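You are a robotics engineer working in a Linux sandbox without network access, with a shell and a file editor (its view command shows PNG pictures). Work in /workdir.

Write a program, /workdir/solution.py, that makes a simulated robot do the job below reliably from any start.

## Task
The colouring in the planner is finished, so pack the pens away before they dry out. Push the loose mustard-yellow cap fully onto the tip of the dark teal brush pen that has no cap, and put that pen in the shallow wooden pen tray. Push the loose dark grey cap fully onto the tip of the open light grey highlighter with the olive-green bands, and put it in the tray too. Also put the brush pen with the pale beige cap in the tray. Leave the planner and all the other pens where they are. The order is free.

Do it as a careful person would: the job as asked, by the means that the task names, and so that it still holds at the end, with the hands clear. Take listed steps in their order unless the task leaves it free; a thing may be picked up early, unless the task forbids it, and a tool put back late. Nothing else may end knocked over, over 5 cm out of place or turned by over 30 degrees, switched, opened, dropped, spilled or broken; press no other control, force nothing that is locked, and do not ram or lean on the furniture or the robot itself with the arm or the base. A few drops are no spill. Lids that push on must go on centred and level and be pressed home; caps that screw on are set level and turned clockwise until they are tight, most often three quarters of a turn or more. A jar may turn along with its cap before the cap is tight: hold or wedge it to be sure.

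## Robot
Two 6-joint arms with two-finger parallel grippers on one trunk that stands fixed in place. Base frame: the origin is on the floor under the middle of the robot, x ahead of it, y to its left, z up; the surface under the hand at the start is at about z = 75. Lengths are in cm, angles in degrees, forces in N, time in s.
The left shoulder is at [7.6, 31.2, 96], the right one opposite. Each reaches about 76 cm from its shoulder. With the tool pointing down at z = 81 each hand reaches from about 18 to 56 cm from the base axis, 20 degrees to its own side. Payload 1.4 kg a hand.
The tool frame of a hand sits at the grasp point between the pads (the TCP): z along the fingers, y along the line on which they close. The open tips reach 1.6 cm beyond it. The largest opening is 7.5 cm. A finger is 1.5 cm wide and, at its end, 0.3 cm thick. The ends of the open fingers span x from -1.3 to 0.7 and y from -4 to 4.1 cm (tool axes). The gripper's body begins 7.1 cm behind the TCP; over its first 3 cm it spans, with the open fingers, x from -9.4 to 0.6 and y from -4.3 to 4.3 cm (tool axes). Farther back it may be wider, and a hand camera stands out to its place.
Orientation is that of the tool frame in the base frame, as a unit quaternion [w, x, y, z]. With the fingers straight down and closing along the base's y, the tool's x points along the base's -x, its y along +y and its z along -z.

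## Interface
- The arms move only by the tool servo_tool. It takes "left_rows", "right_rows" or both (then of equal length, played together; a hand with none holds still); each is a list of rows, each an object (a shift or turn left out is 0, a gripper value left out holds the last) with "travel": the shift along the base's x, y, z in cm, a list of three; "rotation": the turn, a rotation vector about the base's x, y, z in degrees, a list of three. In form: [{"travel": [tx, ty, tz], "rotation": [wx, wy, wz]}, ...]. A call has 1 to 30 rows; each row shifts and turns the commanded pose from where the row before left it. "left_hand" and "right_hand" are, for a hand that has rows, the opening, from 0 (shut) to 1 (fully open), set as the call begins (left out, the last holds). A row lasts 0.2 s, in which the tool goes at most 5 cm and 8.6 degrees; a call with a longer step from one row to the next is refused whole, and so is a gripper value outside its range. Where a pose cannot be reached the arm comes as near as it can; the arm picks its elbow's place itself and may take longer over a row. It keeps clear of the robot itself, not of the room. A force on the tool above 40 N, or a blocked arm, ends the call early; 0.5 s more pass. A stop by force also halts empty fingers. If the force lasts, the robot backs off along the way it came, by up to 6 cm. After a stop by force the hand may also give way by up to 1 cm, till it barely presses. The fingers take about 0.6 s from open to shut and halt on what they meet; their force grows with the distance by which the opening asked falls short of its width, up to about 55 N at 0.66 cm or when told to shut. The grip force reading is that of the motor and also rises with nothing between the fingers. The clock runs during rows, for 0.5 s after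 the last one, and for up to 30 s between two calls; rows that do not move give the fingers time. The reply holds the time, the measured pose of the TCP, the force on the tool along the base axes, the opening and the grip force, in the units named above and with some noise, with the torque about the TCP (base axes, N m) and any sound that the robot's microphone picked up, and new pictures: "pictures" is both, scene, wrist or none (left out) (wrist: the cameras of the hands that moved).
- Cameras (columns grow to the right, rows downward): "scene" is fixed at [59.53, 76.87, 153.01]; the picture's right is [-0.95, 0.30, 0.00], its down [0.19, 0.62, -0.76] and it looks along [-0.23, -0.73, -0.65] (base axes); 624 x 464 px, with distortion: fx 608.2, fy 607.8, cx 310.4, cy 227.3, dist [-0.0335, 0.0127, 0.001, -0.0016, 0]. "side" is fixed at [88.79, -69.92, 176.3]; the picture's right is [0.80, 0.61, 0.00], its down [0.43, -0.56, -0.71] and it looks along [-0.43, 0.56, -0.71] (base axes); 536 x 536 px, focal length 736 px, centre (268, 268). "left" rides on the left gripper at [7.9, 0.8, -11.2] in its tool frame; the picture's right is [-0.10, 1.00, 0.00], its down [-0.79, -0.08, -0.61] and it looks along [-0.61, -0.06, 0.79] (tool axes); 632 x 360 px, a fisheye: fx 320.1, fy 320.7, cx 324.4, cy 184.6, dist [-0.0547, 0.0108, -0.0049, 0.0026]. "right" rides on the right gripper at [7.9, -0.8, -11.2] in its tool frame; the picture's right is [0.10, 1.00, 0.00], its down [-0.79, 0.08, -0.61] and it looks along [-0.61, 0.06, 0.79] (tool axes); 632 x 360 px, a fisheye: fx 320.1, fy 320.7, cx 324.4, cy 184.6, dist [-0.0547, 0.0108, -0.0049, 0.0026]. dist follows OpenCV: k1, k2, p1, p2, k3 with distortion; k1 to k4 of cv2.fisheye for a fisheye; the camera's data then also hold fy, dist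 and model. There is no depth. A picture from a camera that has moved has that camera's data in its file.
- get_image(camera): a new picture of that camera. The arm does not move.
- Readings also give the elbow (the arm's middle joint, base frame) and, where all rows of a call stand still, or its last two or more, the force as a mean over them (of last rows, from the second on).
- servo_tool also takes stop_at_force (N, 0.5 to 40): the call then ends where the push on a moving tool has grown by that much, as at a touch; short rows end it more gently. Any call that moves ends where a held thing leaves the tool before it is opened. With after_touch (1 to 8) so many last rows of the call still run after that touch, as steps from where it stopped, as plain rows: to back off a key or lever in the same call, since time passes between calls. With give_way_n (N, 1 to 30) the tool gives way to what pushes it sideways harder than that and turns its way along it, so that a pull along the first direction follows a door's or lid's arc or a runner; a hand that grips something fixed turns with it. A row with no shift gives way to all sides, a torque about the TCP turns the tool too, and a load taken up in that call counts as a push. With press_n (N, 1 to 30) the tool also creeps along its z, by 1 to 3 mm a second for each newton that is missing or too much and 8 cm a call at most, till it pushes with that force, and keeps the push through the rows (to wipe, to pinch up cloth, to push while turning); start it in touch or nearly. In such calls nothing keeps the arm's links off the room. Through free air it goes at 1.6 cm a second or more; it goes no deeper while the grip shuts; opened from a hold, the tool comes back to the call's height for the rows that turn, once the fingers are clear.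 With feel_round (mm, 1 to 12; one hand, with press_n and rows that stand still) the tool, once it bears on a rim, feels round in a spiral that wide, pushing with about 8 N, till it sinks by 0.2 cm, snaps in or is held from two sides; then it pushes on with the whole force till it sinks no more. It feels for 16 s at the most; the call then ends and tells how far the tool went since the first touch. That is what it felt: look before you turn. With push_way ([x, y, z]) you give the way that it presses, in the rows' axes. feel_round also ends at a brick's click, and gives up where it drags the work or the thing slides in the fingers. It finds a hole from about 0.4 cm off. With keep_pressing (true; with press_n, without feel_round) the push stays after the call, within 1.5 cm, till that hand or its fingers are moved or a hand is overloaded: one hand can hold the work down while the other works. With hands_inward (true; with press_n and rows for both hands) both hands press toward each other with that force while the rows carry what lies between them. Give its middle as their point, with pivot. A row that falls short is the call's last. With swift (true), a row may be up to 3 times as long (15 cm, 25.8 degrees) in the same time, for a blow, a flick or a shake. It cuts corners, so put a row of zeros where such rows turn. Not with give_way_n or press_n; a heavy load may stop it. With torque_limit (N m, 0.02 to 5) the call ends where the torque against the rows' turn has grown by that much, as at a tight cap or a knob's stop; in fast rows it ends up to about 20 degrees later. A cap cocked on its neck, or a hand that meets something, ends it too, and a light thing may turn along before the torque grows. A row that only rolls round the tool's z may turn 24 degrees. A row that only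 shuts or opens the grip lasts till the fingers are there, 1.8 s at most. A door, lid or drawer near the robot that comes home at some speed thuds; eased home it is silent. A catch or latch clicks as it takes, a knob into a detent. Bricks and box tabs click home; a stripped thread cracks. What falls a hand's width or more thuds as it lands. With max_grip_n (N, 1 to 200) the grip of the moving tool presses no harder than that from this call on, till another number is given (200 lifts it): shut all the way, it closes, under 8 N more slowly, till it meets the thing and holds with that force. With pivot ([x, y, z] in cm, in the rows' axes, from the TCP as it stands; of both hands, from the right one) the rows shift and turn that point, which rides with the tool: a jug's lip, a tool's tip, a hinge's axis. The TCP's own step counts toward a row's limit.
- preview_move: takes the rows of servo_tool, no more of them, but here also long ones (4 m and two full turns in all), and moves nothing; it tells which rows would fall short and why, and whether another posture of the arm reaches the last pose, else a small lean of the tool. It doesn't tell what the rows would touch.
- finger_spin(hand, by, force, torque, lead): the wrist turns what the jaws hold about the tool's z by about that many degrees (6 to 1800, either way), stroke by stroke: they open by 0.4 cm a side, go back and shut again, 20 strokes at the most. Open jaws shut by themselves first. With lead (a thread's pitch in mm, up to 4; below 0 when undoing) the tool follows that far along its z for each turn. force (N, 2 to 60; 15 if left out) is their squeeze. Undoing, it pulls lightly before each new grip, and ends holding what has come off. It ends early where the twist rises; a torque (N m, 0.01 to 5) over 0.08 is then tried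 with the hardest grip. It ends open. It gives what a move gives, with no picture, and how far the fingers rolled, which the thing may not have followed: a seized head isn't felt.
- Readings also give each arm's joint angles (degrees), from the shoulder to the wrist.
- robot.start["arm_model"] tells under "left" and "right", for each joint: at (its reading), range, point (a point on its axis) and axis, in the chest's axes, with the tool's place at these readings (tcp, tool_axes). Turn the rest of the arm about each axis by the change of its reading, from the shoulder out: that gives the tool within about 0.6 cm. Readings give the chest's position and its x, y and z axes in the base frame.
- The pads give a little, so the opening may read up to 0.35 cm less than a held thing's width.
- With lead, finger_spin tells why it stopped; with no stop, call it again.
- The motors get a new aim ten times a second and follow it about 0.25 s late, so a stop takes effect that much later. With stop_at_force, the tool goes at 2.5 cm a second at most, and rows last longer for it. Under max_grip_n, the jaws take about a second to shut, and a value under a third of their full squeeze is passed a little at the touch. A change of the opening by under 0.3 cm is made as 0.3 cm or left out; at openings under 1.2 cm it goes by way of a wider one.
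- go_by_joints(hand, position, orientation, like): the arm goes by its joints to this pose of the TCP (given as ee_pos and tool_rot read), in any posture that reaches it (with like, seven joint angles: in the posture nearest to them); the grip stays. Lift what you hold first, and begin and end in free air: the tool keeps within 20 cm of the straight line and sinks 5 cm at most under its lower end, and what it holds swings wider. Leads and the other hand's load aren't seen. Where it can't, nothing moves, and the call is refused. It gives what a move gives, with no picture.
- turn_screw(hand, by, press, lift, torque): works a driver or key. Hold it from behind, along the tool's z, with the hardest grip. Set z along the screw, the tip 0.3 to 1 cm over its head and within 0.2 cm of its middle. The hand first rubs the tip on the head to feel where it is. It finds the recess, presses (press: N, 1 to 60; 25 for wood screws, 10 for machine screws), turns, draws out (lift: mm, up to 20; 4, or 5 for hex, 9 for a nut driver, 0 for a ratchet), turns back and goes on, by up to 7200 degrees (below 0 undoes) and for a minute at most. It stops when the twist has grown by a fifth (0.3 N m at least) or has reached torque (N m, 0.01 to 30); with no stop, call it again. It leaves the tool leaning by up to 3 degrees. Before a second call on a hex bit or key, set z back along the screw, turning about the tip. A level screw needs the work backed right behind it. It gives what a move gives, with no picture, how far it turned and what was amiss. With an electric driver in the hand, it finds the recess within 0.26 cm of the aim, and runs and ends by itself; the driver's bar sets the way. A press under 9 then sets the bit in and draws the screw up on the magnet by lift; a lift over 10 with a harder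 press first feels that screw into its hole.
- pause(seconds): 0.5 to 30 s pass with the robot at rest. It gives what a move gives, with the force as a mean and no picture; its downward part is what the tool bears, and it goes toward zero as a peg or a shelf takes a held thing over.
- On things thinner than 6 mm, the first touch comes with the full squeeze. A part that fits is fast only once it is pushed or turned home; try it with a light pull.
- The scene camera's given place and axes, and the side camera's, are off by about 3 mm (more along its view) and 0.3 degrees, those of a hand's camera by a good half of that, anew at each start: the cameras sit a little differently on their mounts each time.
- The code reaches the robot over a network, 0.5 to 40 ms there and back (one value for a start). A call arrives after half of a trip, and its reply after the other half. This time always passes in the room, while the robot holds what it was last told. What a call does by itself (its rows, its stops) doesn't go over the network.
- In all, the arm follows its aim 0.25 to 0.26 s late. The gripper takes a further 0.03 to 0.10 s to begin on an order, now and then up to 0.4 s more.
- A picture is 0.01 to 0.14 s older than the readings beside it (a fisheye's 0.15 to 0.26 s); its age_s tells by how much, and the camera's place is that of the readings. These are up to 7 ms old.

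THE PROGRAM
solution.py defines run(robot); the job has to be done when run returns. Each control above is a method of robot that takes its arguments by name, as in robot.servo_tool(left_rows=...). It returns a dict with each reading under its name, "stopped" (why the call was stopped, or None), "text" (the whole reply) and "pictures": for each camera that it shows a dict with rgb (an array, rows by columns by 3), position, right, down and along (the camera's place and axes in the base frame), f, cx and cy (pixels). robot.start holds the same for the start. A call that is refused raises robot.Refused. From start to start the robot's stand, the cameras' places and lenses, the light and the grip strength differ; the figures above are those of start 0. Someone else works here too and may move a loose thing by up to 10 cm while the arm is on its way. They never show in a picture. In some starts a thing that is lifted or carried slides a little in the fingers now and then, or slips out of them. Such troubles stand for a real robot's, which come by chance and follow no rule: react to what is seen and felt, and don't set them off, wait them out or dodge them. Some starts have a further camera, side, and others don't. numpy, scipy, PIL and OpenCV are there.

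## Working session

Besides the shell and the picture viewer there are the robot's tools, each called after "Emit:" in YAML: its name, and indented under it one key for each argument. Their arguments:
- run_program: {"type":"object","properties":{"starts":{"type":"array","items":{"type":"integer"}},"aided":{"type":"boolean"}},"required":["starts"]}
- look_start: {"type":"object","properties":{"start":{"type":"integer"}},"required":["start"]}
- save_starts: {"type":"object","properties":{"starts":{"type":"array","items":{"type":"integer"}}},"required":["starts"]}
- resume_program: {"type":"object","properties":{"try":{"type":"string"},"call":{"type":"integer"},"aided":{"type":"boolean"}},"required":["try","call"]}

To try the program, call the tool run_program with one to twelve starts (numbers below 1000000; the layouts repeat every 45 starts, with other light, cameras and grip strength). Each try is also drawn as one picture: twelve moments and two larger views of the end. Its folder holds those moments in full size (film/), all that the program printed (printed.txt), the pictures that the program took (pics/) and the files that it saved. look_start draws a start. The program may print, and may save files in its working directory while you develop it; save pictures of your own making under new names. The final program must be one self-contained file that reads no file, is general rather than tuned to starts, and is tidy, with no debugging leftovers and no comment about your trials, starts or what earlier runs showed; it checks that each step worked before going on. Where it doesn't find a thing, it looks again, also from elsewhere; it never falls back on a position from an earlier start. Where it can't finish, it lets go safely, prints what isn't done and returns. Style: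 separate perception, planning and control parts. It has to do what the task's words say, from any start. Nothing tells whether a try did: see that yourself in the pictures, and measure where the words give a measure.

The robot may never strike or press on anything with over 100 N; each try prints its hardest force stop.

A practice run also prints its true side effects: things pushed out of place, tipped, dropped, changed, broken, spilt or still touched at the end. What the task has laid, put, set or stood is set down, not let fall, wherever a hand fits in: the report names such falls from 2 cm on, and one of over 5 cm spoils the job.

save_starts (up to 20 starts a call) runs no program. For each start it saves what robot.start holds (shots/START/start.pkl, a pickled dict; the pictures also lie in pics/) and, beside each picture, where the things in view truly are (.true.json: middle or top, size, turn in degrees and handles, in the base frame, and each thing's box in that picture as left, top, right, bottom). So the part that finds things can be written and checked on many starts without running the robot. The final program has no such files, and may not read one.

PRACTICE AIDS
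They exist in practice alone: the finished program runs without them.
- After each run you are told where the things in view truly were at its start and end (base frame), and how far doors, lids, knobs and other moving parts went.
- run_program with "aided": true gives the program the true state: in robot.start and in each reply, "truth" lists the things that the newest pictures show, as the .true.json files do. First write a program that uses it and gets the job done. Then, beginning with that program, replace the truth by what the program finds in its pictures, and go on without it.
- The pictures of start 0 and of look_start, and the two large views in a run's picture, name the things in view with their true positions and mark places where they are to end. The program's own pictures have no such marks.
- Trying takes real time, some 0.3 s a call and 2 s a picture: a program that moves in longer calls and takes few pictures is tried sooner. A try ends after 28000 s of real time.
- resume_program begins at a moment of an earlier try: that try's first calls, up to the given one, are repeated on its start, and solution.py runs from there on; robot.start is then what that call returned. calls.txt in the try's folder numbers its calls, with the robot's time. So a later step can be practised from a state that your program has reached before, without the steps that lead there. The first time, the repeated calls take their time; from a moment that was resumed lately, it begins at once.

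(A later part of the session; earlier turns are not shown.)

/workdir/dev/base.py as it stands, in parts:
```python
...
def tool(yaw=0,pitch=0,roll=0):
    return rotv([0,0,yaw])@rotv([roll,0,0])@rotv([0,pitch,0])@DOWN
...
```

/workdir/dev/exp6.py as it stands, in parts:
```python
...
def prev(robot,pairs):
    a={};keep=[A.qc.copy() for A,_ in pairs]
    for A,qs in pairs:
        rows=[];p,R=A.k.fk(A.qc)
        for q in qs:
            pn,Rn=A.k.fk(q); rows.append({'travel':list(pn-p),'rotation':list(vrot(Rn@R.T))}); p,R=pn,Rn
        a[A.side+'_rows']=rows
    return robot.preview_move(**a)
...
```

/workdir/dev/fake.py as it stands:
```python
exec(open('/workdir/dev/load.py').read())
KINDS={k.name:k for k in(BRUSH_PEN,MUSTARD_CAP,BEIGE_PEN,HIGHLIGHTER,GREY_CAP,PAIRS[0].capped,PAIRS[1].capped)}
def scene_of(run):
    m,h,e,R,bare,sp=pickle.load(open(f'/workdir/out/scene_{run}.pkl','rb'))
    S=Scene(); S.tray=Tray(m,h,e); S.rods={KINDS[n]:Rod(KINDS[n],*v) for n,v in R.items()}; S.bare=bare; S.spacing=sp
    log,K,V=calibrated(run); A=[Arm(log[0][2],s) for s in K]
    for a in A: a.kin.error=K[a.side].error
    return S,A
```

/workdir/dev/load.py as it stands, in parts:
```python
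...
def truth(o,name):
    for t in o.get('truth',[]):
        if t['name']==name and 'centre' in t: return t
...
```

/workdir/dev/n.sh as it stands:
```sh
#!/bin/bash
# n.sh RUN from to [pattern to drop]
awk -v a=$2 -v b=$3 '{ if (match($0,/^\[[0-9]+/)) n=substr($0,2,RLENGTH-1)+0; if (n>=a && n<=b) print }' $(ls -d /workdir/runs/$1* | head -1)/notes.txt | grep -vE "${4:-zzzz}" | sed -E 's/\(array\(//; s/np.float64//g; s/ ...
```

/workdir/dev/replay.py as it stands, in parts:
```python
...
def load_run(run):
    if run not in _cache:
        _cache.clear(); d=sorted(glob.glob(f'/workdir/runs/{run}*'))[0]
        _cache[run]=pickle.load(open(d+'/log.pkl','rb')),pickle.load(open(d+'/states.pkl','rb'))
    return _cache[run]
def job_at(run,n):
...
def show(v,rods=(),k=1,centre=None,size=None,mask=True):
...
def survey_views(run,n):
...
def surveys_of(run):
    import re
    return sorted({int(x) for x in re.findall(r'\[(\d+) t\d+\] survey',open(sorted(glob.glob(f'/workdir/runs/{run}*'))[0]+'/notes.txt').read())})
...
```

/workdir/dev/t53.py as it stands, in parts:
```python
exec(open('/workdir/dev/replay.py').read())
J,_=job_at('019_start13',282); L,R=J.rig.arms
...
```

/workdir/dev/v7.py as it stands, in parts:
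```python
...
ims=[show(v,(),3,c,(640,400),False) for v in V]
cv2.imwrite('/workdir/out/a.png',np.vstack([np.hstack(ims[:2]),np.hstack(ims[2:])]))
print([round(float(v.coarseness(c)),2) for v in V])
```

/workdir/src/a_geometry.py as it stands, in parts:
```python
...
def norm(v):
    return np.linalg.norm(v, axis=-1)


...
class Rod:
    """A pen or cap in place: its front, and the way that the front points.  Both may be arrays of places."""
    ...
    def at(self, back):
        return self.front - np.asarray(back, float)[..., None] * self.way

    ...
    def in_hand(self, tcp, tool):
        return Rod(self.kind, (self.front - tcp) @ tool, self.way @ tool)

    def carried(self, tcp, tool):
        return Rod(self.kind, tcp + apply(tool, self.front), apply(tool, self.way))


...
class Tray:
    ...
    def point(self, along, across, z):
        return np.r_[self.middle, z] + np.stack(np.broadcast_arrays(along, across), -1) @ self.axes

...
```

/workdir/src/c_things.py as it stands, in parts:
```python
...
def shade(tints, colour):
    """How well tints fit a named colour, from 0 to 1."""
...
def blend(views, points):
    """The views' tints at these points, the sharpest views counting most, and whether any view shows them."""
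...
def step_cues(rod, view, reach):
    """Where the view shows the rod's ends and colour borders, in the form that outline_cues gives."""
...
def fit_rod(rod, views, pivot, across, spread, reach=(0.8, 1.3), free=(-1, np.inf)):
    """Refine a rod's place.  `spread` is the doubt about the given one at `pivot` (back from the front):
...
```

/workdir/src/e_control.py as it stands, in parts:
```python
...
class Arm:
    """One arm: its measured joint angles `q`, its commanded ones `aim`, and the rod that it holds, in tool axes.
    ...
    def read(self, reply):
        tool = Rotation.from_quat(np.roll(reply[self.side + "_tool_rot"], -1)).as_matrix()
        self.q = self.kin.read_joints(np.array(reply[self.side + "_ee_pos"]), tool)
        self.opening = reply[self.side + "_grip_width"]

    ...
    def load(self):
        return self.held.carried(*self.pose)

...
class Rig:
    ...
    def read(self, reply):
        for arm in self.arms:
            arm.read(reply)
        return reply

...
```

Emit:
run_program:
  starts: [0,1,2,3,5,6]
  aided: true

```text
start 0: the program ran to its end; ended at 246 s after 97 calls; force stops 0; side effects: none; picture: runs/020_start0/film.png
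truly, at the start (base frame, cm): ochre brush pen middle [54.0, 21.0, 75.5], turned -90.0 degrees; pen tray top [38.0, 0.0, 75.5], turned -90.0 degrees; olive highlighter middle [38.8, -23.0, 75.5], turned -90.0 degrees; sand brush pen middle [62.4, 16.0, 75.5], turned -114.0 degrees; brick brush pen middle [37.5, -1.7, 76.0], turned -90.0 degrees; mist brush pen middle [37.7, 0.3, 76.0], turned -90.0 degrees; cocoa brush pen middle [37.6, 2.4, 76.0], turned -90.0 degrees; pen tray middle [38.0, 0.0, 75.8], turned -90.0 degrees; sky brush pen middle [37.5, 4.4, 76.0], turned -90.0 degrees; plum brush pen middle [37.7, 6.5, 76.0], turned -90.0 degrees; coral brush pen middle [37.6, 8.5, 76.0], turned -90.0 degrees; brick pen cap middle [45.0, -1.7, 76.1], turned -90.0 degrees; mist pen cap middle [45.2, 0.3, 76.1], turned -90.0 degrees; moss brush pen middle [37.5, 10.6, 76.0], turned -90.0 degrees; cocoa pen cap middle [45.1, 2.4, 76.1], turned -90.0 degrees; swatch card middle [56.0, 45.0, 75.0], its own corners [[51.6, 49.7, 75.0], [53.1, 39.3, 75.0], [60.4, 40.3, 75.0], [58.9, 50.7, 75.0]], 100% lying open
truly, at the end (base frame, cm): ochre brush pen middle [54.0, 21.0, 75.5], turned -90.0 degrees; pen tray top [38.0, 0.0, 75.5], turned -90.0 degrees; olive highlighter middle [38.8, -23.0, 75.5], turned -90.0 degrees; sand brush pen middle [62.4, 16.0, 75.5], turned -114.0 degrees; ochre pen cap middle [37.4, 4.7, 77.1], turned -175.0 degrees; plum brush pen middle [37.7, 6.5, 76.0], turned -90.0 degrees; sky brush pen middle [37.5, 4.4, 76.0], turned -90.0 degrees; coral brush pen middle [37.6, 8.5, 76.0], turned -90.0 degrees; cocoa brush pen middle [37.6, 2.4, 76.0], turned -90.0 degrees; olive highlighter cap middle [36.3, 1.3, 76.2], turned 180.0 degrees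; moss brush pen middle [37.5, 10.6, 76.0], turned -90.0 degrees; mist brush pen middle [37.7, 0.3, 76.0], turned -90.0 degrees; pen tray middle [38.0, 0.0, 75.8], turned -90.0 degrees; brick brush pen middle [37.5, -1.7, 76.0], turned -90.0 degrees; sky pen cap middle [45.0, 4.4, 76.1], turned -90.0 degrees; plum pen cap middle [45.2, 6.5, 76.1], turned -90.0 degrees
truly, parts that move: label printer's power key slides from 0 (shut) to 2 (open) mm: -0 at the start, -0 to -0 on the way, -0 at the end; ink pad lid turns from 0 (shut) to 175 (open) degrees: -0 at the start, -0 to -0 on the way, -0 at the end
[86 t220] LANDED grey cap {'name': 'olive highlighter cap', 'centre': [36.3, 1.3, 76.2], 'size': [1.4, 1.1, 3.6], 'yaw': 180.0, 'tilt': 91, 'foot_top_z': [75.5, 76.8]}
[92 t238] LANDED mustard cap {'name': 'ochre pen cap', 'centre': [37.4, 4.7, 77.1], 'size': [1.4, 1.2, 4.8], 'yaw': -175.0, 'tilt': 91, 'foot_top_z': [76.5, 77.7]}
[97 t246] end cpu 19

start 1: the program ran to its end; ended at 246 s after 100 calls; force stops 0; side effects: none; picture: runs/020_start1/film.png
truly, at the start (base frame, cm): ochre brush pen middle [49.0, 16.0, 75.5], turned -90.0 degrees; pen tray top [33.0, -5.0, 75.5], turned -90.0 degrees; olive highlighter middle [33.8, -28.0, 75.5], turned -90.0 degrees; sand brush pen middle [57.4, 11.0, 75.5], turned -114.0 degrees; olive highlighter cap middle [40.0, -35.9, 76.8], turned -90.0 degrees; brick brush pen middle [32.4, -6.7, 76.0], turned -90.0 degrees; brick pen cap middle [40.0, -6.7, 76.1], turned -90.0 degrees; mist brush pen middle [32.6, -4.7, 76.0], turned -90.0 degrees; pen tray middle [33.0, -5.0, 75.8], turned -90.0 degrees; mist pen cap middle [40.2, -4.7, 76.1], turned -90.0 degrees; cocoa brush pen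 middle [32.5, -2.6, 76.0], turned -90.0 degrees; cocoa pen cap middle [40.1, -2.6, 76.1], turned -90.0 degrees; bookmark ribbon middle [51.9, -13.9, 75.1], its own corners [[55.2, -13.4, 75.6], [55.0, -12.6, 75.6], [48.6, -14.4, 75.0], [48.9, -15.2, 75.0]], 100% lying open; sky brush pen middle [32.5, -0.6, 76.0], turned -90.0 degrees; sky pen cap middle [40.0, -0.6, 76.1], turned -90.0 degrees; plum brush pen middle [32.7, 1.5, 76.0], turned -90.0 degrees
truly, at the end (base frame, cm): ochre brush pen middle [49.0, 16.0, 75.5], turned -90.0 degrees; pen tray top [33.0, -5.0, 75.5], turned -90.0 degrees; olive highlighter middle [33.8, -28.0, 75.5], turned -90.0 degrees; sand brush pen middle [57.4, 11.0, 75.5], turned -114.0 degrees; ochre pen cap middle [28.8, -1.3, 76.8], turned -100.0 degrees; sky brush pen middle [32.4, -0.5, 76.0], turned -91.0 degrees; cocoa brush pen middle [32.6, -2.6, 76.0], turned -90.0 degrees; olive highlighter cap middle [25.0, -1.5, 76.0], turned -89.0 degrees; plum brush pen middle [32.7, 1.5, 76.0], turned -90.0 degrees; mist brush pen middle [32.7, -4.8, 76.0], turned -89.0 degrees; brick brush pen middle [32.4, -6.7, 76.0], turned -90.0 degrees; coral brush pen middle [32.6, 3.5, 76.0], turned -90.0 degrees; pen tray middle [33.0, -5.0, 75.8], turned -90.0 degrees; moss brush pen middle [32.5, 5.6, 76.0], turned -90.0 degrees; sky pen cap middle [40.0, -0.6, 76.1], turned -91.0 degrees; cocoa pen cap middle [40.1, -2.6, 76.1], turned -90.0 degrees
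truly, parts that move: binder clip lever turns from 0 (shut) to 67 (open) degrees: 32.9 at the start, 32.9 to 32.9 on the way, 32.9 at the end; ink pad lid turns from 0 (shut) to 175 (open) degrees: -0 at the start, -0 to -0 on the way, -0 at the end
[90 t225] LANDED grey cap {'name': 'olive highlighter cap', 'centre': [25.0, -1.5, 76.0], 'size': [1.4, 1.1, 3.6], 'yaw': -89.0, 'tilt': 91, 'foot_top_z': [75.1, 76.8]}
[95 t238] LANDED mustard cap {'name': 'ochre pen cap', 'centre': [28.8, -1.3, 76.8], 'size': [1.4, 1.2, 4.8], 'yaw': -100.0, 'tilt': 86, 'foot_top_z': [75.7, 77.8]}
[100 t246] end cpu 19

start 2: the program ran to its end; ended at 250 s after 99 calls; force stops 0; side effects: none; picture: runs/020_start2/film.png
truly, at the start (base frame, cm): ochre brush pen middle [44.0, 21.0, 75.5], turned -90.0 degrees; pen tray top [28.0, 0.0, 75.5], turned -90.0 degrees; olive highlighter middle [28.8, -23.0, 75.5], turned -90.0 degrees; sand brush pen middle [52.4, 16.0, 75.5], turned -114.0 degrees; brick brush pen middle [27.5, -1.7, 76.0], turned -90.0 degrees; brick pen cap middle [35.0, -1.7, 76.1], turned -90.0 degrees; mist brush pen middle [27.7, 0.3, 76.0], turned -90.0 degrees; mist pen cap middle [35.2, 0.3, 76.1], turned -90.0 degrees; pen tray middle [28.0, 0.0, 75.8], turned -90.0 degrees; moss pen cap middle [35.0, 10.6, 76.1], turned -90.0 degrees; moss brush pen middle [27.5, 10.6, 76.0], turned -90.0 degrees; coral pen cap middle [35.1, 8.5, 76.1], turned -90.0 degrees; cocoa brush pen middle [27.6, 2.4, 76.0], turned -90.0 degrees; cocoa pen cap middle [35.1, 2.4, 76.1], turned -90.0 degrees; coral brush pen middle [27.6, 8.5, 76.0], turned -90.0 degrees; plum pen cap middle [35.2, 6.5, 76.1], turned -90.0 degrees
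truly, at the end (base frame, cm): ochre brush pen middle [44.0, 21.0, 75.5], turned -90.0 degrees; pen tray top [28.0, 0.0, 75.5], turned -90.0 degrees; olive highlighter middle [28.8, -23.0, 75.5], turned -90.0 degrees; sand brush pen middle [52.4, 16.0, 75.5], turned -114.0 degrees; ochre pen cap middle [32.3, 9.1, 77.2], turned -66.0 degrees; moss pen cap middle [35.0, 10.6, 76.1], turned -90.0 degrees; coral pen cap middle [35.1, 8.5, 76.1], turned -90.0 degrees; plum pen cap middle [35.2, 6.5, 76.1], turned -90.0 degrees; coral brush pen middle [27.6, 8.5, 76.0], turned -90.0 degrees; moss brush pen middle [27.5, 10.6, 76.0], turned -90.0 degrees; sky pen cap middle [35.0, 4.4, 76.1], turned -91.0 degrees; plum brush pen middle [27.7, 6.5, 76.0], turned -90.0 degrees; sky brush pen middle [27.4, 4.5, 76.0], turned -91.0 degrees; cocoa pen cap middle [35.1, 2.4, 76.1], turned -90.0 degrees; cocoa brush pen middle [27.6, 2.4, 76.0], turned -90.0 degrees; mist pen cap middle [35.2, 0.3, 76.1], turned -90.0 degrees
truly, parts that move: binder clip lever turns from 0 (shut) to 67 (open) degrees: 32.9 at the start, 32.9 to 32.9 on the way, 32.9 at the end; ink pad lid turns from 0 (shut) to 175 (open) degrees: -0 at the start, -0 to -0 on the way, -0 at the end; label printer's power key slides from 0 (shut) to 2 (open) mm: -0 at the start, -0 to -0 on the way, -0 at the end; binder clip lever turns from 0 (shut) to 68 (open) degrees: 31.4 at the start, 31.4 to 31.4 on the way, 31.4 at the end
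[88 t221] LANDED grey cap {'name': 'olive highlighter cap', 'centre': [20.7, 2.2, 77.0], 'size': [1.4, 1.1, 3.6], 'yaw': -126.0, 'tilt': 101, 'foot_top_z': [75.9, 78.1]}
[93 t234] LANDED mustard cap {'name': 'ochre pen cap', 'centre': [32.3, 9.1, 77.2], 'size': [1.4, 1.2, 4.8], 'yaw': -66.0, 'tilt': 92, 'foot_top_z': [76.5, 77.9]}
[99 t250] end cpu 19

start 3: the program ran to its end; ended at 253 s after 99 calls; force stops 0; side effects: none; picture: runs/020_start3/film.png
truly, at the start (base frame, cm): ochre brush pen middle [49.0, 21.0, 75.5], turned -90.0 degrees; pen tray top [33.0, 0.0, 75.5], turned -90.0 degrees; olive highlighter middle [33.8, -23.0, 75.5], turned -90.0 degrees; sand brush pen middle [57.4, 16.0, 75.5], turned -114.0 degrees; brick brush pen middle [32.5, -1.7, 76.0], turned -90.0 degrees; mist brush pen middle [32.7, 0.3, 76.0], turned -90.0 degrees; pen tray middle [33.0, 0.0, 75.8], turned -90.0 degrees; brick pen cap middle [40.0, -1.7, 76.1], turned -90.0 degrees; cocoa brush pen middle [32.6, 2.4, 76.0], turned -90.0 degrees; mist pen cap middle [40.2, 0.3, 76.1], turned -90.0 degrees; sky brush pen middle [32.5, 4.4, 76.0], turned -90.0 degrees; cocoa pen cap middle [40.1, 2.4, 76.1], turned -90.0 degrees; plum brush pen middle [32.7, 6.5, 76.0], turned -90.0 degrees; sky pen cap middle [40.0, 4.4, 76.1], turned -90.0 degrees; olive highlighter cap middle [40.0, -30.9, 76.8], turned -90.0 degrees; coral brush pen middle [32.6, 8.5, 76.0], turned -90.0 degrees
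truly, at the end (base frame, cm): ochre brush pen middle [49.0, 21.0, 75.5], turned -90.0 degrees; pen tray top [33.0, 0.0, 75.5], turned -90.0 degrees; olive highlighter middle [33.8, -23.0, 75.5], turned -90.0 degrees; sand brush pen middle [57.4, 16.0, 75.5], turned -114.0 degrees; ochre pen cap middle [32.8, 3.8, 77.1], turned -47.0 degrees; sky brush pen middle [32.5, 4.4, 76.0], turned -90.0 degrees; cocoa brush pen middle [32.6, 2.4, 76.0], turned -90.0 degrees; plum brush pen middle [32.6, 6.4, 76.0], turned -90.0 degrees; mist brush pen middle [32.7, 0.3, 76.0], turned -90.0 degrees; olive highlighter cap middle [29.6, 7.5, 76.1], turned 91.0 degrees; pen tray middle [33.0, 0.0, 75.8], turned -90.0 degrees; coral brush pen middle [32.6, 8.6, 76.0], turned -90.0 degrees; brick brush pen middle [32.5, -1.7, 76.0], turned -90.0 degrees; moss brush pen middle [32.5, 10.6, 76.0], turned -90.0 degrees; sky pen cap middle [40.0, 4.4, 76.1], turned -90.0 degrees; cocoa pen cap middle [40.1, 2.4, 76.1], turned -90.0 degrees
truly, parts that move: label printer's power key slides from 0 (shut) to 2 (open) mm: -0 at the start, -0 to -0 on the way, -0 at the end; print key slides from 0 (shut) to 2 (open) mm: -0 at the start, -0 to -0 on the way, -0 at the end; binder clip lever turns from 0 (shut) to 67 (open) degrees: 32.9 at the start, 32.9 to 32.9 on the way, 32.9 at the end; ink pad lid turns from 0 (shut) to 175 (open) degrees: -0 at the start, -0 to -0 on the way, -0 at the end; binder clip lever turns from 0 (shut) to 68 (open) degrees: 31.4 at the start, 31.4 to 31.4 on the way, 31.4 at the end
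[88 t225] LANDED grey cap {'name': 'olive highlighter cap', 'centre': [29.6, 7.5, 76.1], 'size': [1.4, 1.1, 3.6], 'yaw': 91.0, 'tilt': 91, 'foot_top_z': [75.3, 77.0]}
[94 t244] LANDED mustard cap {'name': 'ochre pen cap', 'centre': [32.8, 3.8, 77.1], 'size': [1.4, 1.2, 4.8], 'yaw': -47.0, 'tilt': 91, 'foot_top_z': [76.5, 77.7]}
[99 t253] end cpu 20

start 5: the program ran to its end; ended at 252 s after 99 calls; force stops 0; side effects: none; picture: runs/020_start5/film.png
truly, at the start (base frame, cm): ochre brush pen middle [49.0, 16.0, 75.5], turned -90.0 degrees; pen tray top [33.0, -5.0, 75.5], turned -90.0 degrees; olive highlighter middle [33.8, -28.0, 75.5], turned -90.0 degrees; sand brush pen middle [57.4, 11.0, 75.5], turned -114.0 degrees; brick brush pen middle [32.4, -6.7, 76.0], turned -90.0 degrees; brick pen cap middle [40.0, -6.7, 76.1], turned -90.0 degrees; mist brush pen middle [32.6, -4.7, 76.0], turned -90.0 degrees; pen tray middle [33.0, -5.0, 75.8], turned -90.0 degrees; mist pen cap middle [40.2, -4.7, 76.1], turned -90.0 degrees; olive highlighter cap middle [40.0, -35.9, 76.8], turned -90.0 degrees; cocoa brush pen middle [32.5, -2.6, 76.0], turned -90.0 degrees; cocoa pen cap middle [40.1, -2.6, 76.1], turned -90.0 degrees; sky brush pen middle [32.5, -0.6, 76.0], turned -90.0 degrees; bookmark ribbon middle [51.9, -13.9, 75.1], its own corners [[55.2, -13.4, 75.6], [55.0, -12.6, 75.6], [48.6, -14.4, 75.0], [48.9, -15.2, 75.0]], 100% lying open; sky pen cap middle [40.0, -0.6, 76.1], turned -90.0 degrees; plum brush pen middle [32.7, 1.5, 76.0], turned -90.0 degrees
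truly, at the end (base frame, cm): ochre brush pen middle [49.0, 16.0, 75.5], turned -90.0 degrees; pen tray top [33.0, -5.0, 75.5], turned -90.0 degrees; olive highlighter middle [33.8, -28.0, 75.5], turned -90.0 degrees; sand brush pen middle [57.4, 11.0, 75.5], turned -114.0 degrees; ochre pen cap middle [37.2, -0.4, 77.2], turned -60.0 degrees; sky pen cap middle [40.0, -0.6, 76.1], turned -90.0 degrees; cocoa brush pen middle [32.5, -2.6, 76.0], turned -90.0 degrees; sky brush pen middle [32.5, -0.6, 76.0], turned -90.0 degrees; cocoa pen cap middle [40.1, -2.6, 76.1], turned -90.0 degrees; plum brush pen middle [32.7, 1.5, 76.0], turned -90.0 degrees; mist brush pen middle [32.6, -4.7, 76.0], turned -90.0 degrees; pen tray middle [33.0, -5.0, 75.8], turned -90.0 degrees; plum pen cap middle [40.2, 1.5, 76.1], turned -90.0 degrees; mist pen cap middle [40.2, -4.7, 76.1], turned -90.0 degrees; coral brush pen middle [32.6, 3.5, 76.0], turned -90.0 degrees; coral pen cap middle [40.1, 3.5, 76.1], turned -90.0 degrees
truly, parts that move: binder clip lever turns from 0 (shut) to 67 (open) degrees: 32.9 at the start, 32.9 to 32.9 on the way, 32.9 at the end; ink pad lid turns from 0 (shut) to 175 (open) degrees: -0 at the start, -0 to -0 on the way, -0 at the end
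[87 t218] LANDED grey cap {'name': 'olive highlighter cap', 'centre': [28.2, 4.1, 77.0], 'size': [1.4, 1.1, 3.6], 'yaw': 167.0, 'tilt': 90, 'foot_top_z': [76.2, 77.9]}
[93 t236] LANDED mustard cap {'name': 'ochre pen cap', 'centre': [37.2, -0.4, 77.2], 'size': [1.4, 1.2, 4.8], 'yaw': -60.0, 'tilt': 94, 'foot_top_z': [76.4, 78.0]}
[99 t252] end cpu 19

start 6: the program ran to its end; ended at 160 s after 61 calls; force stops 0; side effects: none; picture: runs/020_start6/film.png
truly, at the start (base frame, cm): ochre brush pen middle [44.0, 21.0, 75.5], turned -90.0 degrees; pen tray top [28.0, 0.0, 75.5], turned -90.0 degrees; olive highlighter middle [28.8, -23.0, 75.5], turned -90.0 degrees; sand brush pen middle [52.4, 16.0, 75.5], turned -114.0 degrees; brick pen cap middle [35.0, -1.7, 76.1], turned -90.0 degrees; brick brush pen middle [27.5, -1.7, 76.0], turned -90.0 degrees; mist pen cap middle [35.2, 0.3, 76.1], turned -90.0 degrees; mist brush pen middle [27.7, 0.3, 76.0], turned -90.0 degrees; pen tray middle [28.0, 0.0, 75.8], turned -90.0 degrees; cocoa pen cap middle [35.1, 2.4, 76.1], turned -90.0 degrees; cocoa brush pen middle [27.6, 2.4, 76.0], turned -90.0 degrees; sky pen cap middle [35.0, 4.4, 76.1], turned -90.0 degrees; sky brush pen middle [27.5, 4.4, 76.0], turned -90.0 degrees; plum pen cap middle [35.2, 6.5, 76.1], turned -90.0 degrees; bookmark ribbon middle [46.9, -8.9, 75.1], its own corners [[50.2, -8.4, 75.6], [50.0, -7.5, 75.6], [43.6, -9.4, 75.0], [43.9, -10.2, 75.0]], 100% lying open; plum brush pen middle [27.7, 6.5, 76.0], turned -90.0 degrees
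truly, at the end (base frame, cm): ochre brush pen middle [44.0, 21.0, 75.5], turned -90.0 degrees; pen tray top [28.0, 0.0, 75.5], turned -90.0 degrees; olive highlighter middle [28.8, -23.0, 75.5], turned -90.0 degrees; sand brush pen middle [52.4, 16.0, 75.5], turned -114.0 degrees; coral brush pen middle [27.6, 8.6, 76.0], turned -90.0 degrees; moss brush pen middle [27.5, 10.6, 76.0], turned -90.0 degrees; plum brush pen middle [27.7, 6.5, 76.0], turned -90.0 degrees; ochre pen cap middle [23.8, 1.8, 77.1], turned 116.0 degrees; sky brush pen middle [27.5, 4.4, 76.0], turned -90.0 degrees; cocoa brush pen middle [27.6, 2.4, 76.0], turned -90.0 degrees; mist brush pen middle [27.7, 0.3, 76.0], turned -90.0 degrees; pen tray middle [28.0, 0.0, 75.8], turned -90.0 degrees; brick brush pen middle [27.5, -1.7, 76.0], turned -90.0 degrees; olive highlighter cap middle [35.1, 8.5, 77.3], turned -143.0 degrees; coral pen cap middle [35.1, 8.5, 76.1], turned -90.0 degrees; moss pen cap middle [35.0, 10.6, 76.1], turned -90.0 degrees
truly, parts that move: binder clip lever turns from 0 (shut) to 67 (open) degrees: 32.9 at the start, 32.9 to 32.9 on the way, 32.9 at the end; ink pad lid turns from 0 (shut) to 175 (open) degrees: -0 at the start, -0 to -0 on the way, -0 at the end; label printer's power key slides from 0 (shut) to 2 (open) mm: -0 at the start, -0 to -0 on the way, -0 at the end; binder clip lever turns from 0 (shut) to 68 (open) degrees: 31.4 at the start, 31.4 to 31.4 on the way, 31.4 at the end
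[61 t160] Traceback (most recent call last):
  File "solution.py", line 2043, in run
    try: _run(REC)
         ~~~~^^^^^
  File "solution.py", line 2068, in _run
    drop_over(job, arm, p, rng)
    ~~~~~~~~~^^^^^^^^^^^^^^^^^^
  File "solution.py", line 2062, in drop_over
    rig.play({arm: path}, opening=3.0); rig.play({arm: [arm.aim]}, rest=6)
    ~~~~~~~~^^^^^^^^^^^^^^^^^^^^^^^^^^
  File "solution.py", line 1472, in play
    raise Trouble(f"a move was cut short: {reply['stopped'] or 'out of reach'}")
<run_path>.Trouble: a move was cut short: out of reach

[61 t160] end cpu 16
```

```bash
cd /workdir; cat > dev/v8.py <<'EOF'
exec(open('/workdir/dev/replay.py').read())
import re
ims=[]
for run in sys.argv[1:]:
    log,_=load_run(run); notes=open(f'/workdir/runs/{run}/notes.txt').read()
    for n,name in re.findall(r'\[(\d+) t\d+\] CLOSE (\w+)',notes)[::2]:
        n=int(n); J,V=job_at(run,n); t=truth(log[n][2],'ochre pen cap' if name=='mustard' else 'olive highlighter cap')
        im=show(V[0],(),2,np.array(t['centre']),(320,300),False); cv2.putText(im,f"{run[4:]} {n} z{t['centre'][2]}",(2,14),0,.5,(255,255,255),1); ims.append(im)
while len(ims)%4: ims.append(ims[0]*0)
cv2.imwrite('/workdir/out/a.png',np.vstack([np.hstack(ims[i:i+4]) for i in range(0,len(ims),4)]))
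EOF
python3 dev/v8.py 020_start0 020_start1 020_start2 020_start3 020_start5
```

```text
(no output)
```

View /workdir/out/a.png

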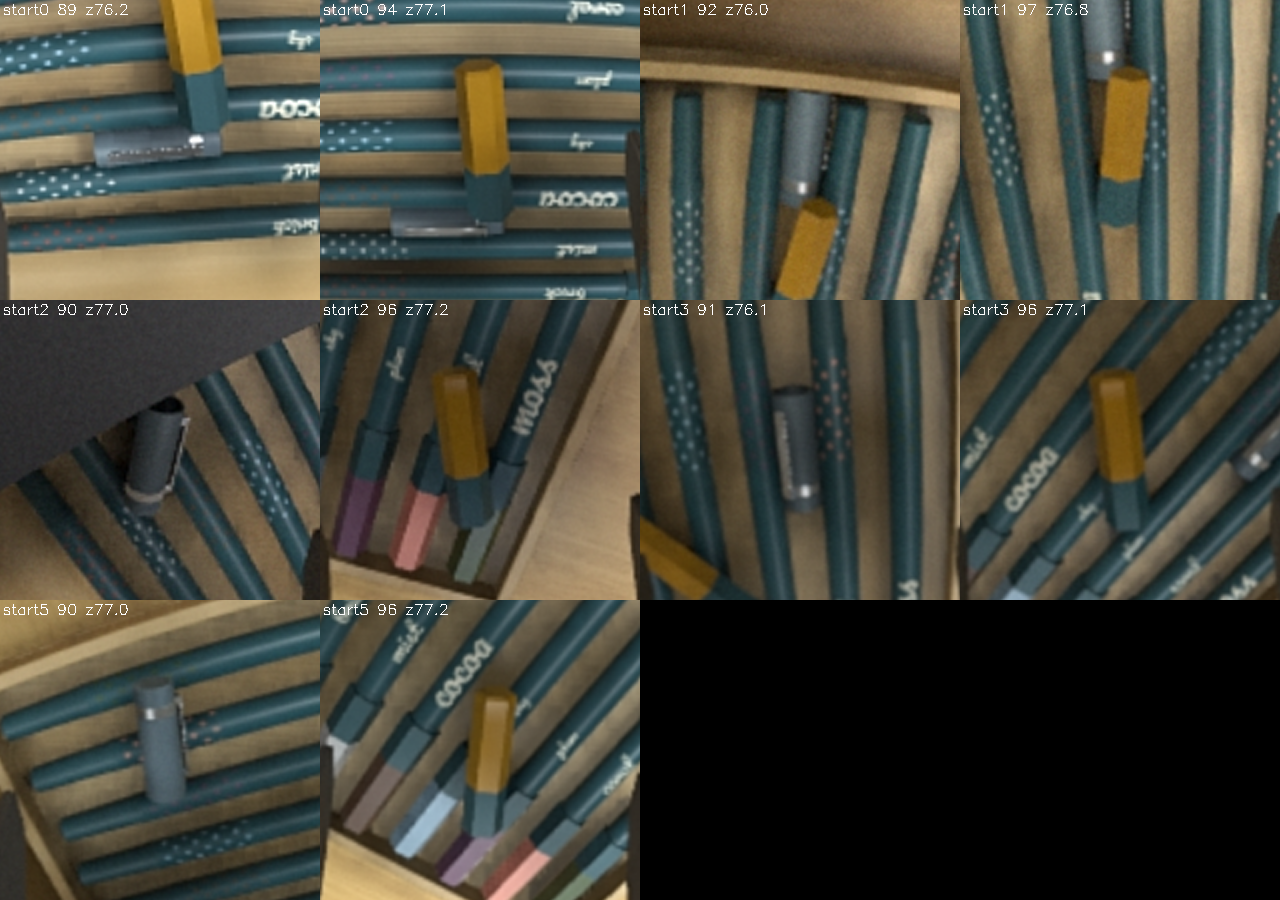

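```bash
cd /workdir; cat > dev/v9.py <<'EOF'
exec(open('/workdir/dev/replay.py').read())
import re
rows=[]
for run in sys.argv[1:]:
    log,_=load_run(run); notes=open(f'/workdir/runs/{run}/notes.txt').read()
    n=int(re.findall(r'\[(\d+) t\d+\] CLOSE grey',notes)[0]); J,V=job_at(run,n); t=truth(log[n][2],'olive highlighter cap'); v=V[0]
    b,g,l=np.moveaxis(v.tints,-1,0); ims=[show(v,(),1.5,np.array(t['centre']),(240,190),False)]
    for m in (shade(v.tints,'dark'),(b-0.45*l-5*np.maximum(g-0.35*b-0.05,0))/1.2):
        v.rgb=np.dstack([np.clip(m*255,0,255).astype(np.uint8)]*3); ims.append(show(v,(),1.5,np.array(t['centre']),(240,190),False))
    J,V=survey_views(run,surveys_of(run)[-1]); tray=J.scene.tray
    a,c=np.meshgrid(np.linspace(-12,12,240),np.linspace(-5,14,190)); ti,seen=blend(V,tray.point(a,c,77.0))
    for col in('dark','mustard'): ims.append(np.dstack([np.clip(shade(ti,col)*255,0,255).astype(np.uint8)]*3))
    rows.append(np.hstack(ims))
cv2.imwrite('/workdir/out/a.png',np.vstack(rows))
EOF
python3 dev/v9.py 020_start0 020_start1 020_start2 020_start3 020_start5
```

```text
(no output)
```

View /workdir/out/a.png

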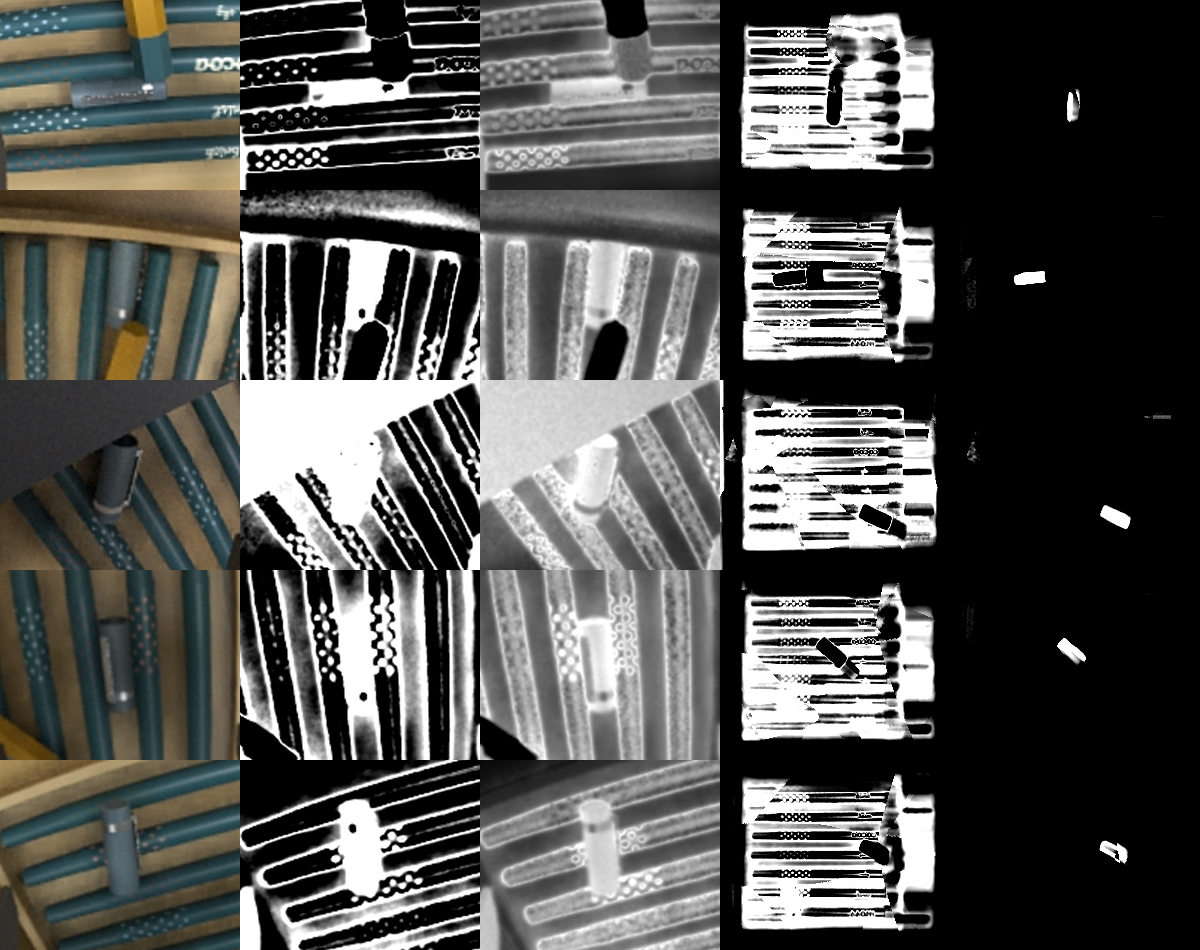

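```bash
cd /workdir; cat > dev/t54.py <<'EOF'
exec(open('/workdir/dev/replay.py').read())
N={"open brush pen":"ochre brush pen","mustard cap":"ochre pen cap","open highlighter":"olive highlighter","grey cap":"olive highlighter cap","beige-capped pen":"sand brush pen","capped highlighter":"olive highlighter","capped brush pen":"ochre brush pen"}
for d in sorted(glob.glob('/workdir/runs/01[4589]_*')):
    run=os.path.basename(d); log,states=load_run(run); prev={}; A=[Arm(log[0][2],s) for s in('left','right')]; out=[]
    for n,tag,st in states:
        st=pickle.loads(st)
        for i,a in enumerate(A):
            h=st['held'][i]
            if not h: prev.pop(i,None); continue
            if tag!='look': continue
            t=truth(log[n][2],N[h[0]])
            if t is None or 'centre' not in t: continue
            a.kin.error=st['err'][i]; a.read(log[n][2]); tcp,tool=a.pose; c=(np.array(t['centre'])-tcp)@tool
            if i in prev and prev[i][0]==h[0] and norm((c-prev[i][1])[[0,2]])>0.42: out.append(f"{prev[i][2]}-{n} {a.side[0]} {h[0]} {(c-prev[i][1]).round(1)} way {h[2].round(1)}")
            prev[i]=(h[0],c,n)
    print(run,'LEFT' if 'held thing left' in open(d+'/notes.txt').read() else '',*['\n     '+o for o in out[:6]])
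EOF
python3 dev/t54.py
```

```text
014_start0  
     91-118 l open highlighter [ 0.5  0.2 -0. ] way [ 0.9  0.  -0.4]
014_start1  
     79-83 l open highlighter [-0.2  0.5  0.4] way [ 1.  0. -0.] 
     212-214 l open brush pen [-0.5 -0.4  0. ] way [-1. -0.  0.] 
     256-268 l open brush pen [ 0.4 -0.2  0. ] way [ 1. -0.  0.]
014_start2  
     62-66 r grey cap [0.4 1.  0.3] way [0.7 0.  0.8] 
     76-79 r grey cap [-0.1  0.  -0.4] way [0.7 0.  0.8] 
     128-133 l open highlighter [0.9 0.4 0.5] way [1.  0.  0.2] 
     173-175 l mustard cap [ 0.5 -0.7  0. ] way [-1.   0.   0.1] 
     257-260 l mustard cap [ 0.7 -0.2 -0.1] way [ 1.  0. -0.]
014_start3 LEFT 
     67-70 r grey cap [ 0.5 -0.7  0.3] way [0.6 0.  0.8] 
     81-84 r grey cap [-0.9 -0.2 -0.3] way [0.6 0.  0.8] 
     195-198 r mustard cap [ 0.8 -0.1  0.1] way [ 1.  0. -0.] 
     209-213 l open brush pen [-0.2 -0.2 -0.5] way [ 1. -0.  0.] 
     209-213 r mustard cap [-0.6  0.3 -0.1] way [ 1.  0. -0.]
015_start0  
     179-186 l open brush pen [-0.5 -0.2  0.6] way [1. 0. 0.] 
     206-214 l open brush pen [-0.  -0.1 -0.7] way [1. 0. 0.] 
     228-244 l open brush pen [ 0.1 -0.2 -0.4] way [1. 0. 0.]
015_start1  
     63-66 r grey cap [-0.5 -0.4  0.1] way [0.6 0.  0.8] 
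     249-253 r mustard cap [ 0.6  0.3 -0. ] way [ 1. -0. -0.] 
     318-325 l open brush pen [ 0.4 -0.2 -0.2] way [ 1. -0. -0.] 
     318-325 r mustard cap [-0.5 -0.3  0.1] way [ 1. -0. -0.]
015_start2  
     62-66 r grey cap [ 0.5  0.1 -0.2] way [ 0.6 -0.   0.8] 
     126-128 l mustard cap [ 0.5 -0.5  0. ] way [-1. -0.  0.] 
     173-176 l mustard cap [ 0.6  0.5 -0.1] way [ 1.  0. -0.] 
     183-186 l mustard cap [ 0.5 -0.4  0.1] way [ 1.  0. -0.]
015_start3 LEFT 
     72-75 r grey cap [-0.8  0.1 -0.1] way [0.6 0.  0.8] 
     173-176 r mustard cap [ 0.6 -0.3 -0.1] way [ 1.  0. -0.] 
     213-218 l open brush pen [ 0.5  0.1 -0.3] way [ 1. -0. -0.] 
     230-247 l open brush pen [-0.1 -0.3 -1.6] way [ 1. -0. -0.]
015_start8  
     76-80 l open highlighter [-0.5 -0.3  0.1] way [ 0.9  0.  -0.4]
015_start9 
018_start0  
     172-174 l open brush pen [-0.4  0.2  0.1] way [-1.  -0.   0.2] 
     205-210 l open brush pen [-0.4 -0.1 -0.1] way [1. 0. 0.]
018_start1  
     60-63 r grey cap [-0.5 -0.4 -0.1] way [ 0.6 -0.   0.8] 
     205-210 r mustard cap [-0.5 -0.1  0.1] way [ 1.  0. -0.] 
     217-220 r mustard cap [ 0.7 -0.  -0.2] way [ 1.  0. -0.]
018_start10 
018_start3  
     72-75 r grey cap [-0.9  0.1 -0. ] way [0.6 0.  0.8] 
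     165-169 r mustard cap [ 0.7 -0.3 -0.1] way [ 1.  0. -0.] 
     176-180 r mustard cap [-0.9  0.3  0.1] way [ 1.  0. -0.]
018_start8 LEFT 
     75-78 r grey cap [-0.4 -0.1  0.2] way [0.6 0.  0.8] 
     120-122 l open highlighter [-0.5  0.  -0.2] way [1.  0.  0.2] 
     289-293 l open brush pen [ 0.5 -0.3 -0. ] way [ 1.  -0.   0.2] 
     353-355 l beige-capped pen [-0.6  0.1  0.3] way [-0.9 -0.   0.4]
018_start9  
     260-262 l beige-capped pen [-0.4  0.1  0.2] way [-0.9 -0.   0.4]
019_start10 LEFT 
     290-293 l mustard cap [ 0.5  0.  -0.2] way [ 1.  0. -0.]
019_start11  
     75-78 l open highlighter [-0.5 -0.1 -0.1] way [1. 0. 0.] 
     171-174 r mustard cap [ 0.5  0.6 -0. ] way [ 1. -0. -0.] 
     181-186 l open brush pen [ 0.5 -0.2 -0.1] way [ 1. -0. -0.] 
     181-186 r mustard cap [-0.6 -0.4  0. ] way [ 1. -0. -0.]
019_start12  
     72-76 r grey cap [-0.4  0.1  0.1] way [0.6 0.  0.8] 
     171-174 r mustard cap [ 0.4 -0.2 -0.2] way [ 1.  0. -0.] 
     183-187 r mustard cap [-0.6  0.3  0. ] way [ 1.  0. -0.]
019_start13 LEFT 
     102-104 r grey cap [-0.5  0.1  0. ] way [-1.  0. -0.] 
     107-113 r grey cap [0.4 0.1 0.1] way [-1.  0. -0.] 
     202-209 r grey cap [0.6 0.5 0.1] way [ 1.  -0.   0.2] 
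     228-232 r grey cap [-0.5 -0.4 -0.1] way [ 1.  -0.   0.2] 
     278-285 r grey cap [0.6 0.4 0. ] way [ 1.  -0.   0.2]
019_start14 
019_start15 LEFT 
     60-63 r grey cap [-0.8 -0.3  0.1] way [0.6 0.  0.8] 
     71-74 r grey cap [ 0.7 -0.3  0.3] way [0.6 0.  0.8] 
     288-290 l open brush pen [ 0.6  0.1 -0. ] way [ 1.  -0.  -0.2] 
     310-314 r mustard cap [ 0.5 -0.3  0.2] way [ 1.  0. -0.] 
     372-374 l beige-capped pen [-1.5  0.1  0.1] way [-1.  -0.   0.2]
019_start16  
     73-76 l open highlighter [0.4 0.  0.1] way [ 1.  0. -0.] 
     187-192 l open brush pen [-0.4  0.2 -0.2] way [1. 0. 0.]
019_start17  
     58-61 r grey cap [-0.5 -0.1  0.2] way [ 0.6 -0.   0.8]
019_start18  
     72-75 r grey cap [-0.5  0.2 -0.1] way [ 0.6 -0.   0.8]
019_start19  
     191-196 l open brush pen [ 0.3  0.5 -0.5] way [ 1. -0. -0.] 
     250-252 l beige-capped pen [-0.8  0.1  0. ] way [-1.  -0.   0.2]
```

```bash
cd /workdir; W=200 dev/n.sh 019_start15 360 392 '   to'; W=200 dev/n.sh 018_start8 38 58 '   to|glide'; W=200 dev/n.sh 019_start12 100 112 '   to|glide'
```

```text
[361 t811] spot capped brush pen mid [32.31 -4.63 76. ] hd 179.1 rise 0.0 sure 1.00 moved [-0.04 -0.08 0. ] T [33.1, -4.3, 76. ]), 90.0, 90)
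[361 t811] TAKE beige-capped pen left back 9.5 way [-0.98 -0. 0.21]
[363 t816] spot beige-capped pen mid [58.73 15.24 75.5 ] hd -24.3 rise -0.0 sure 1.00 moved [ 0.19 0. -0. ] T [57.4, 16. , 75.5]), -114.0, 90)
[365 t820] glide left [-0.36 -0.12 -0.79]
[366 t821] spot beige-capped pen mid [58.67 15.07 75.5 ] hd -24.4 rise -0.0 sure 0.95 moved [-0.06 -0.17 -0. ] T [57.4, 16. , 75.5]), -114.0, 90)
[368 t824] glide left [-0.11 0.05 -0.39]
[369 t826] glide left [ 0.09 -0.03 0.39]
[371 t831] glide left [-0.06 -0.02 -0.13]
[372 t832] load beige-capped pen mid [58.71 15.08 79.52] hd -24.8 rise -0.1 sup 1.00 [5.8] 0 back 9.49>9.50 T [57.1, 16.2, 79.5]), -114.0, 90)
[372 t832] width 0.88
[372 t832] PUT left beige-capped pen mid [ 32.7 -10.06 76. ] hd -1.0 rise 0.0
[374 t837] load beige-capped pen mid [32.75 -9.74 79.69] hd -1.7 rise -0.9 sup 1.00 [5.8] 0 back 9.49>9.51 T [32.3, -9.3, 79.9]), -91.0, 91)
[376 t841] glide left [ 0.05 0.22 -0.08]
[377 t842] load beige-capped pen mid [32.71 -9.81 78.14] hd -1.0 rise -0.0 sup 1.00 [5.8] 0 back 9.49>9.50 T [32.2, -9.5, 78.3]), -90.0, 90)
[379 t846] glide left [ 0.04 -0.09 0.15]
[380 t848] glide left [-0.01 -0.01 0.08]
[381 t850] glide left [0.04 0. 0.13]
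[382 t851] glide left [0.02 0.01 0.15]
[382 t851] tucked beige-capped pen mid [ 33.15 -10.07 76. ] hd -1.0 rise 0.0
[383 t854] glide left [0. 0. 0.29]
[385 t858] glide left [-0.05 0.04 -0.16]
[387 t860] spot beige-capped pen mid [ 33. -10. 76.] hd -0.9 rise -0.0 sure 1.00 moved [-0.15 0.07 -0. ] T [32.7, -9.7, 76. ]), -90.0, 90)
[39 t103] load grey cap mid [ 44.74 -31.03 81.01] hd 140.7 rise -89.6 sup 1.00 [1.6] 1 back 2.90>2.89 T [ 44.8, -31. , 81.1]), -109.0, 1)
[39 t103] width 1.01
[39 t103] TAKE open highlighter left back 4.1 way [ 0.84 0. -0.54]
[43 t116] spot open highlighter mid [ 39.05 -23.39 75.55] hd 180.0 rise -0.0 sure 0.86 moved [ 0.28 -0.18 0. ] T [ 38.8, -23. , 75.5]), -90.0, 90)
[46 t121] spot open highlighter mid [ 39.21 -23.37 75.55] hd -179.9 rise -0.0 sure 0.45 moved [0.17 0.02 0. ] T [ 38.8, -23. , 75.5]), -90.0, 90)
[52 t132] load open highlighter mid [ 38.38 -23.59 80.01] hd -179.8 rise -0.2 sup 1.00 [1.8] 1 back 4.09>4.95 T [ 38.8, -23.1, 79.5]), -88.0, 90)
[52 t132] width 0.94
[52 t132] PUT right grey cap mid [ 34. -38. 76.8] hd 0.0 rise -90.0
[56 t148] load grey cap mid [ 34.1 -37.99 81.23] hd 40.7 rise -89.5 sup 1.00 [1.6] 1 back 2.89>2.99 T [ 34.1, -37.7, 81.4]), 112.0, 1)
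[100 t225] press 0.0 gap -2.40 miss 0.03 skew 0.2 ['snap'] strain 0.1 0.4 lag 0.0 0.1
[100 t225] SEATED True
[102 t229] CAPPED
[102 t229] PUT left capped highlighter mid [38.07 -7.06 76.05] hd -179.8 rise -0.0
[106 t244] load capped highlighter mid [37.15 -6.98 80.77] hd -179.2 rise 0.0 sup 0.86 [2.4] 2 back 5.44>6.21 T [38.5, -7. , 80.9]), -89.0, 89)
[109 t249] load capped highlighter mid [38.08 -7.15 78.61] hd -180.0 rise -0.2 sup 0.86 [2.4] 2 back 6.21>6.24 T [39.4, -7.2, 78.7]), -90.0, 90)
```

```bash
cd /workdir; cat > dev/t55.py <<'EOF'
exec(open('/workdir/dev/replay.py').read())
ims=[]
for run,n in (('019_start12',106),('019_start17',102),('015_start3',103),('018_start8',52)):
    log,states=load_run(run); J,V=job_at(run,n); v=V[0]; arm=[a for a in J.rig.arms if a.side==v.kin.side][0]; held=arm.held; rods=[]
    for slide in (0.0,-0.7,0.7,-1.4,1.4):
        rod=Rod(held.kind,held.at(slide),held.way).carried(v.tcp,v.tool)
        f=fit_rod(rod,[v],held.pad_place+slide,v.tool[:,1],(0.5,0.1,0.002,1.0,0.01),(0.5,0.45)); b,_,o=step_cues(f.rod,v,0.25)
        print(run,n,slide,f'{held.pad_place:.2f}>{f.rod.in_hand(v.tcp,v.tool).pad_place:.2f} sup {f.support:.2f}',f.lengths,f.anchors,b,o)
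    ims.append(show(v,[arm.load],2,arm.load.at(3),(320,480),False))
cv2.imwrite('/workdir/out/a.png',np.hstack(ims))
EOF
python3 dev/t55.py
```

```text
019_start12 106 0.0 5.44>5.35 sup 1.00 [2.8] 1 [0.] [-0.]
019_start12 106 -0.7 5.44>6.21 sup 0.86 [2.4] 2 [4.83 5.35] [-0.01  0.01]
019_start12 106 0.7 5.44>5.35 sup 1.00 [2.8] 1 [0.] [0.]
019_start12 106 -1.4 5.44>7.08 sup 0.64 [1.8] 2 [5.76 6.28] [-0.05  0.07]
019_start12 106 1.4 5.44>3.86 sup 1.00 [1.8] 1 [0.] [-0.]
019_start17 102 0.0 5.49>5.49 sup 1.00 [2.8] 1 [0.] [0.]
019_start17 102 -0.7 5.49>6.35 sup 0.86 [2.4] 2 [4.83] [-0.05]
019_start17 102 0.7 5.49>4.35 sup 1.00 [2.4] 1 [0.] [-0.]
019_start17 102 -1.4 5.49>7.20 sup 0.67 [1.6] 1 [5.76] [0.]
019_start17 102 1.4 5.49>4.35 sup 1.00 [2.4] 1 [0.] [0.]
015_start3 103 0.0 5.78>5.68 sup 1.00 [2.8] 1 [0.] [-0.]
015_start3 103 -0.7 5.78>6.64 sup 0.86 [2.4] 4 [4.83 5.35 5.76 6.28] [-0.03  0.04 -0.02  0.06]
015_start3 103 0.7 5.78>4.61 sup 0.92 [2.4] 1 [0.   5.35] [-0.    0.15]
015_start3 103 -1.4 5.78>7.53 sup 0.75 [1.8] 1 [5.76 6.28] [0.   0.06]
015_start3 103 1.4 5.78>4.62 sup 0.92 [2.4] 2 [0.   5.35] [-0.01  0.15]
018_start8 52 0.0 4.95>4.95 sup 1.00 [1.8] 1 [0.5] [0.]
018_start8 52 -0.7 4.95>5.60 sup 0.78 [1.4] 1 [0.5] [-0.]
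018_start8 52 0.7 4.95>4.26 sup 1.00 [1.8] 0 [] []
018_start8 52 -1.4 4.95>6.35 sup 0.22 [0.4] 0 [] []
018_start8 52 1.4 4.95>3.55 sup 1.00 [1.2] 0 [] []
```

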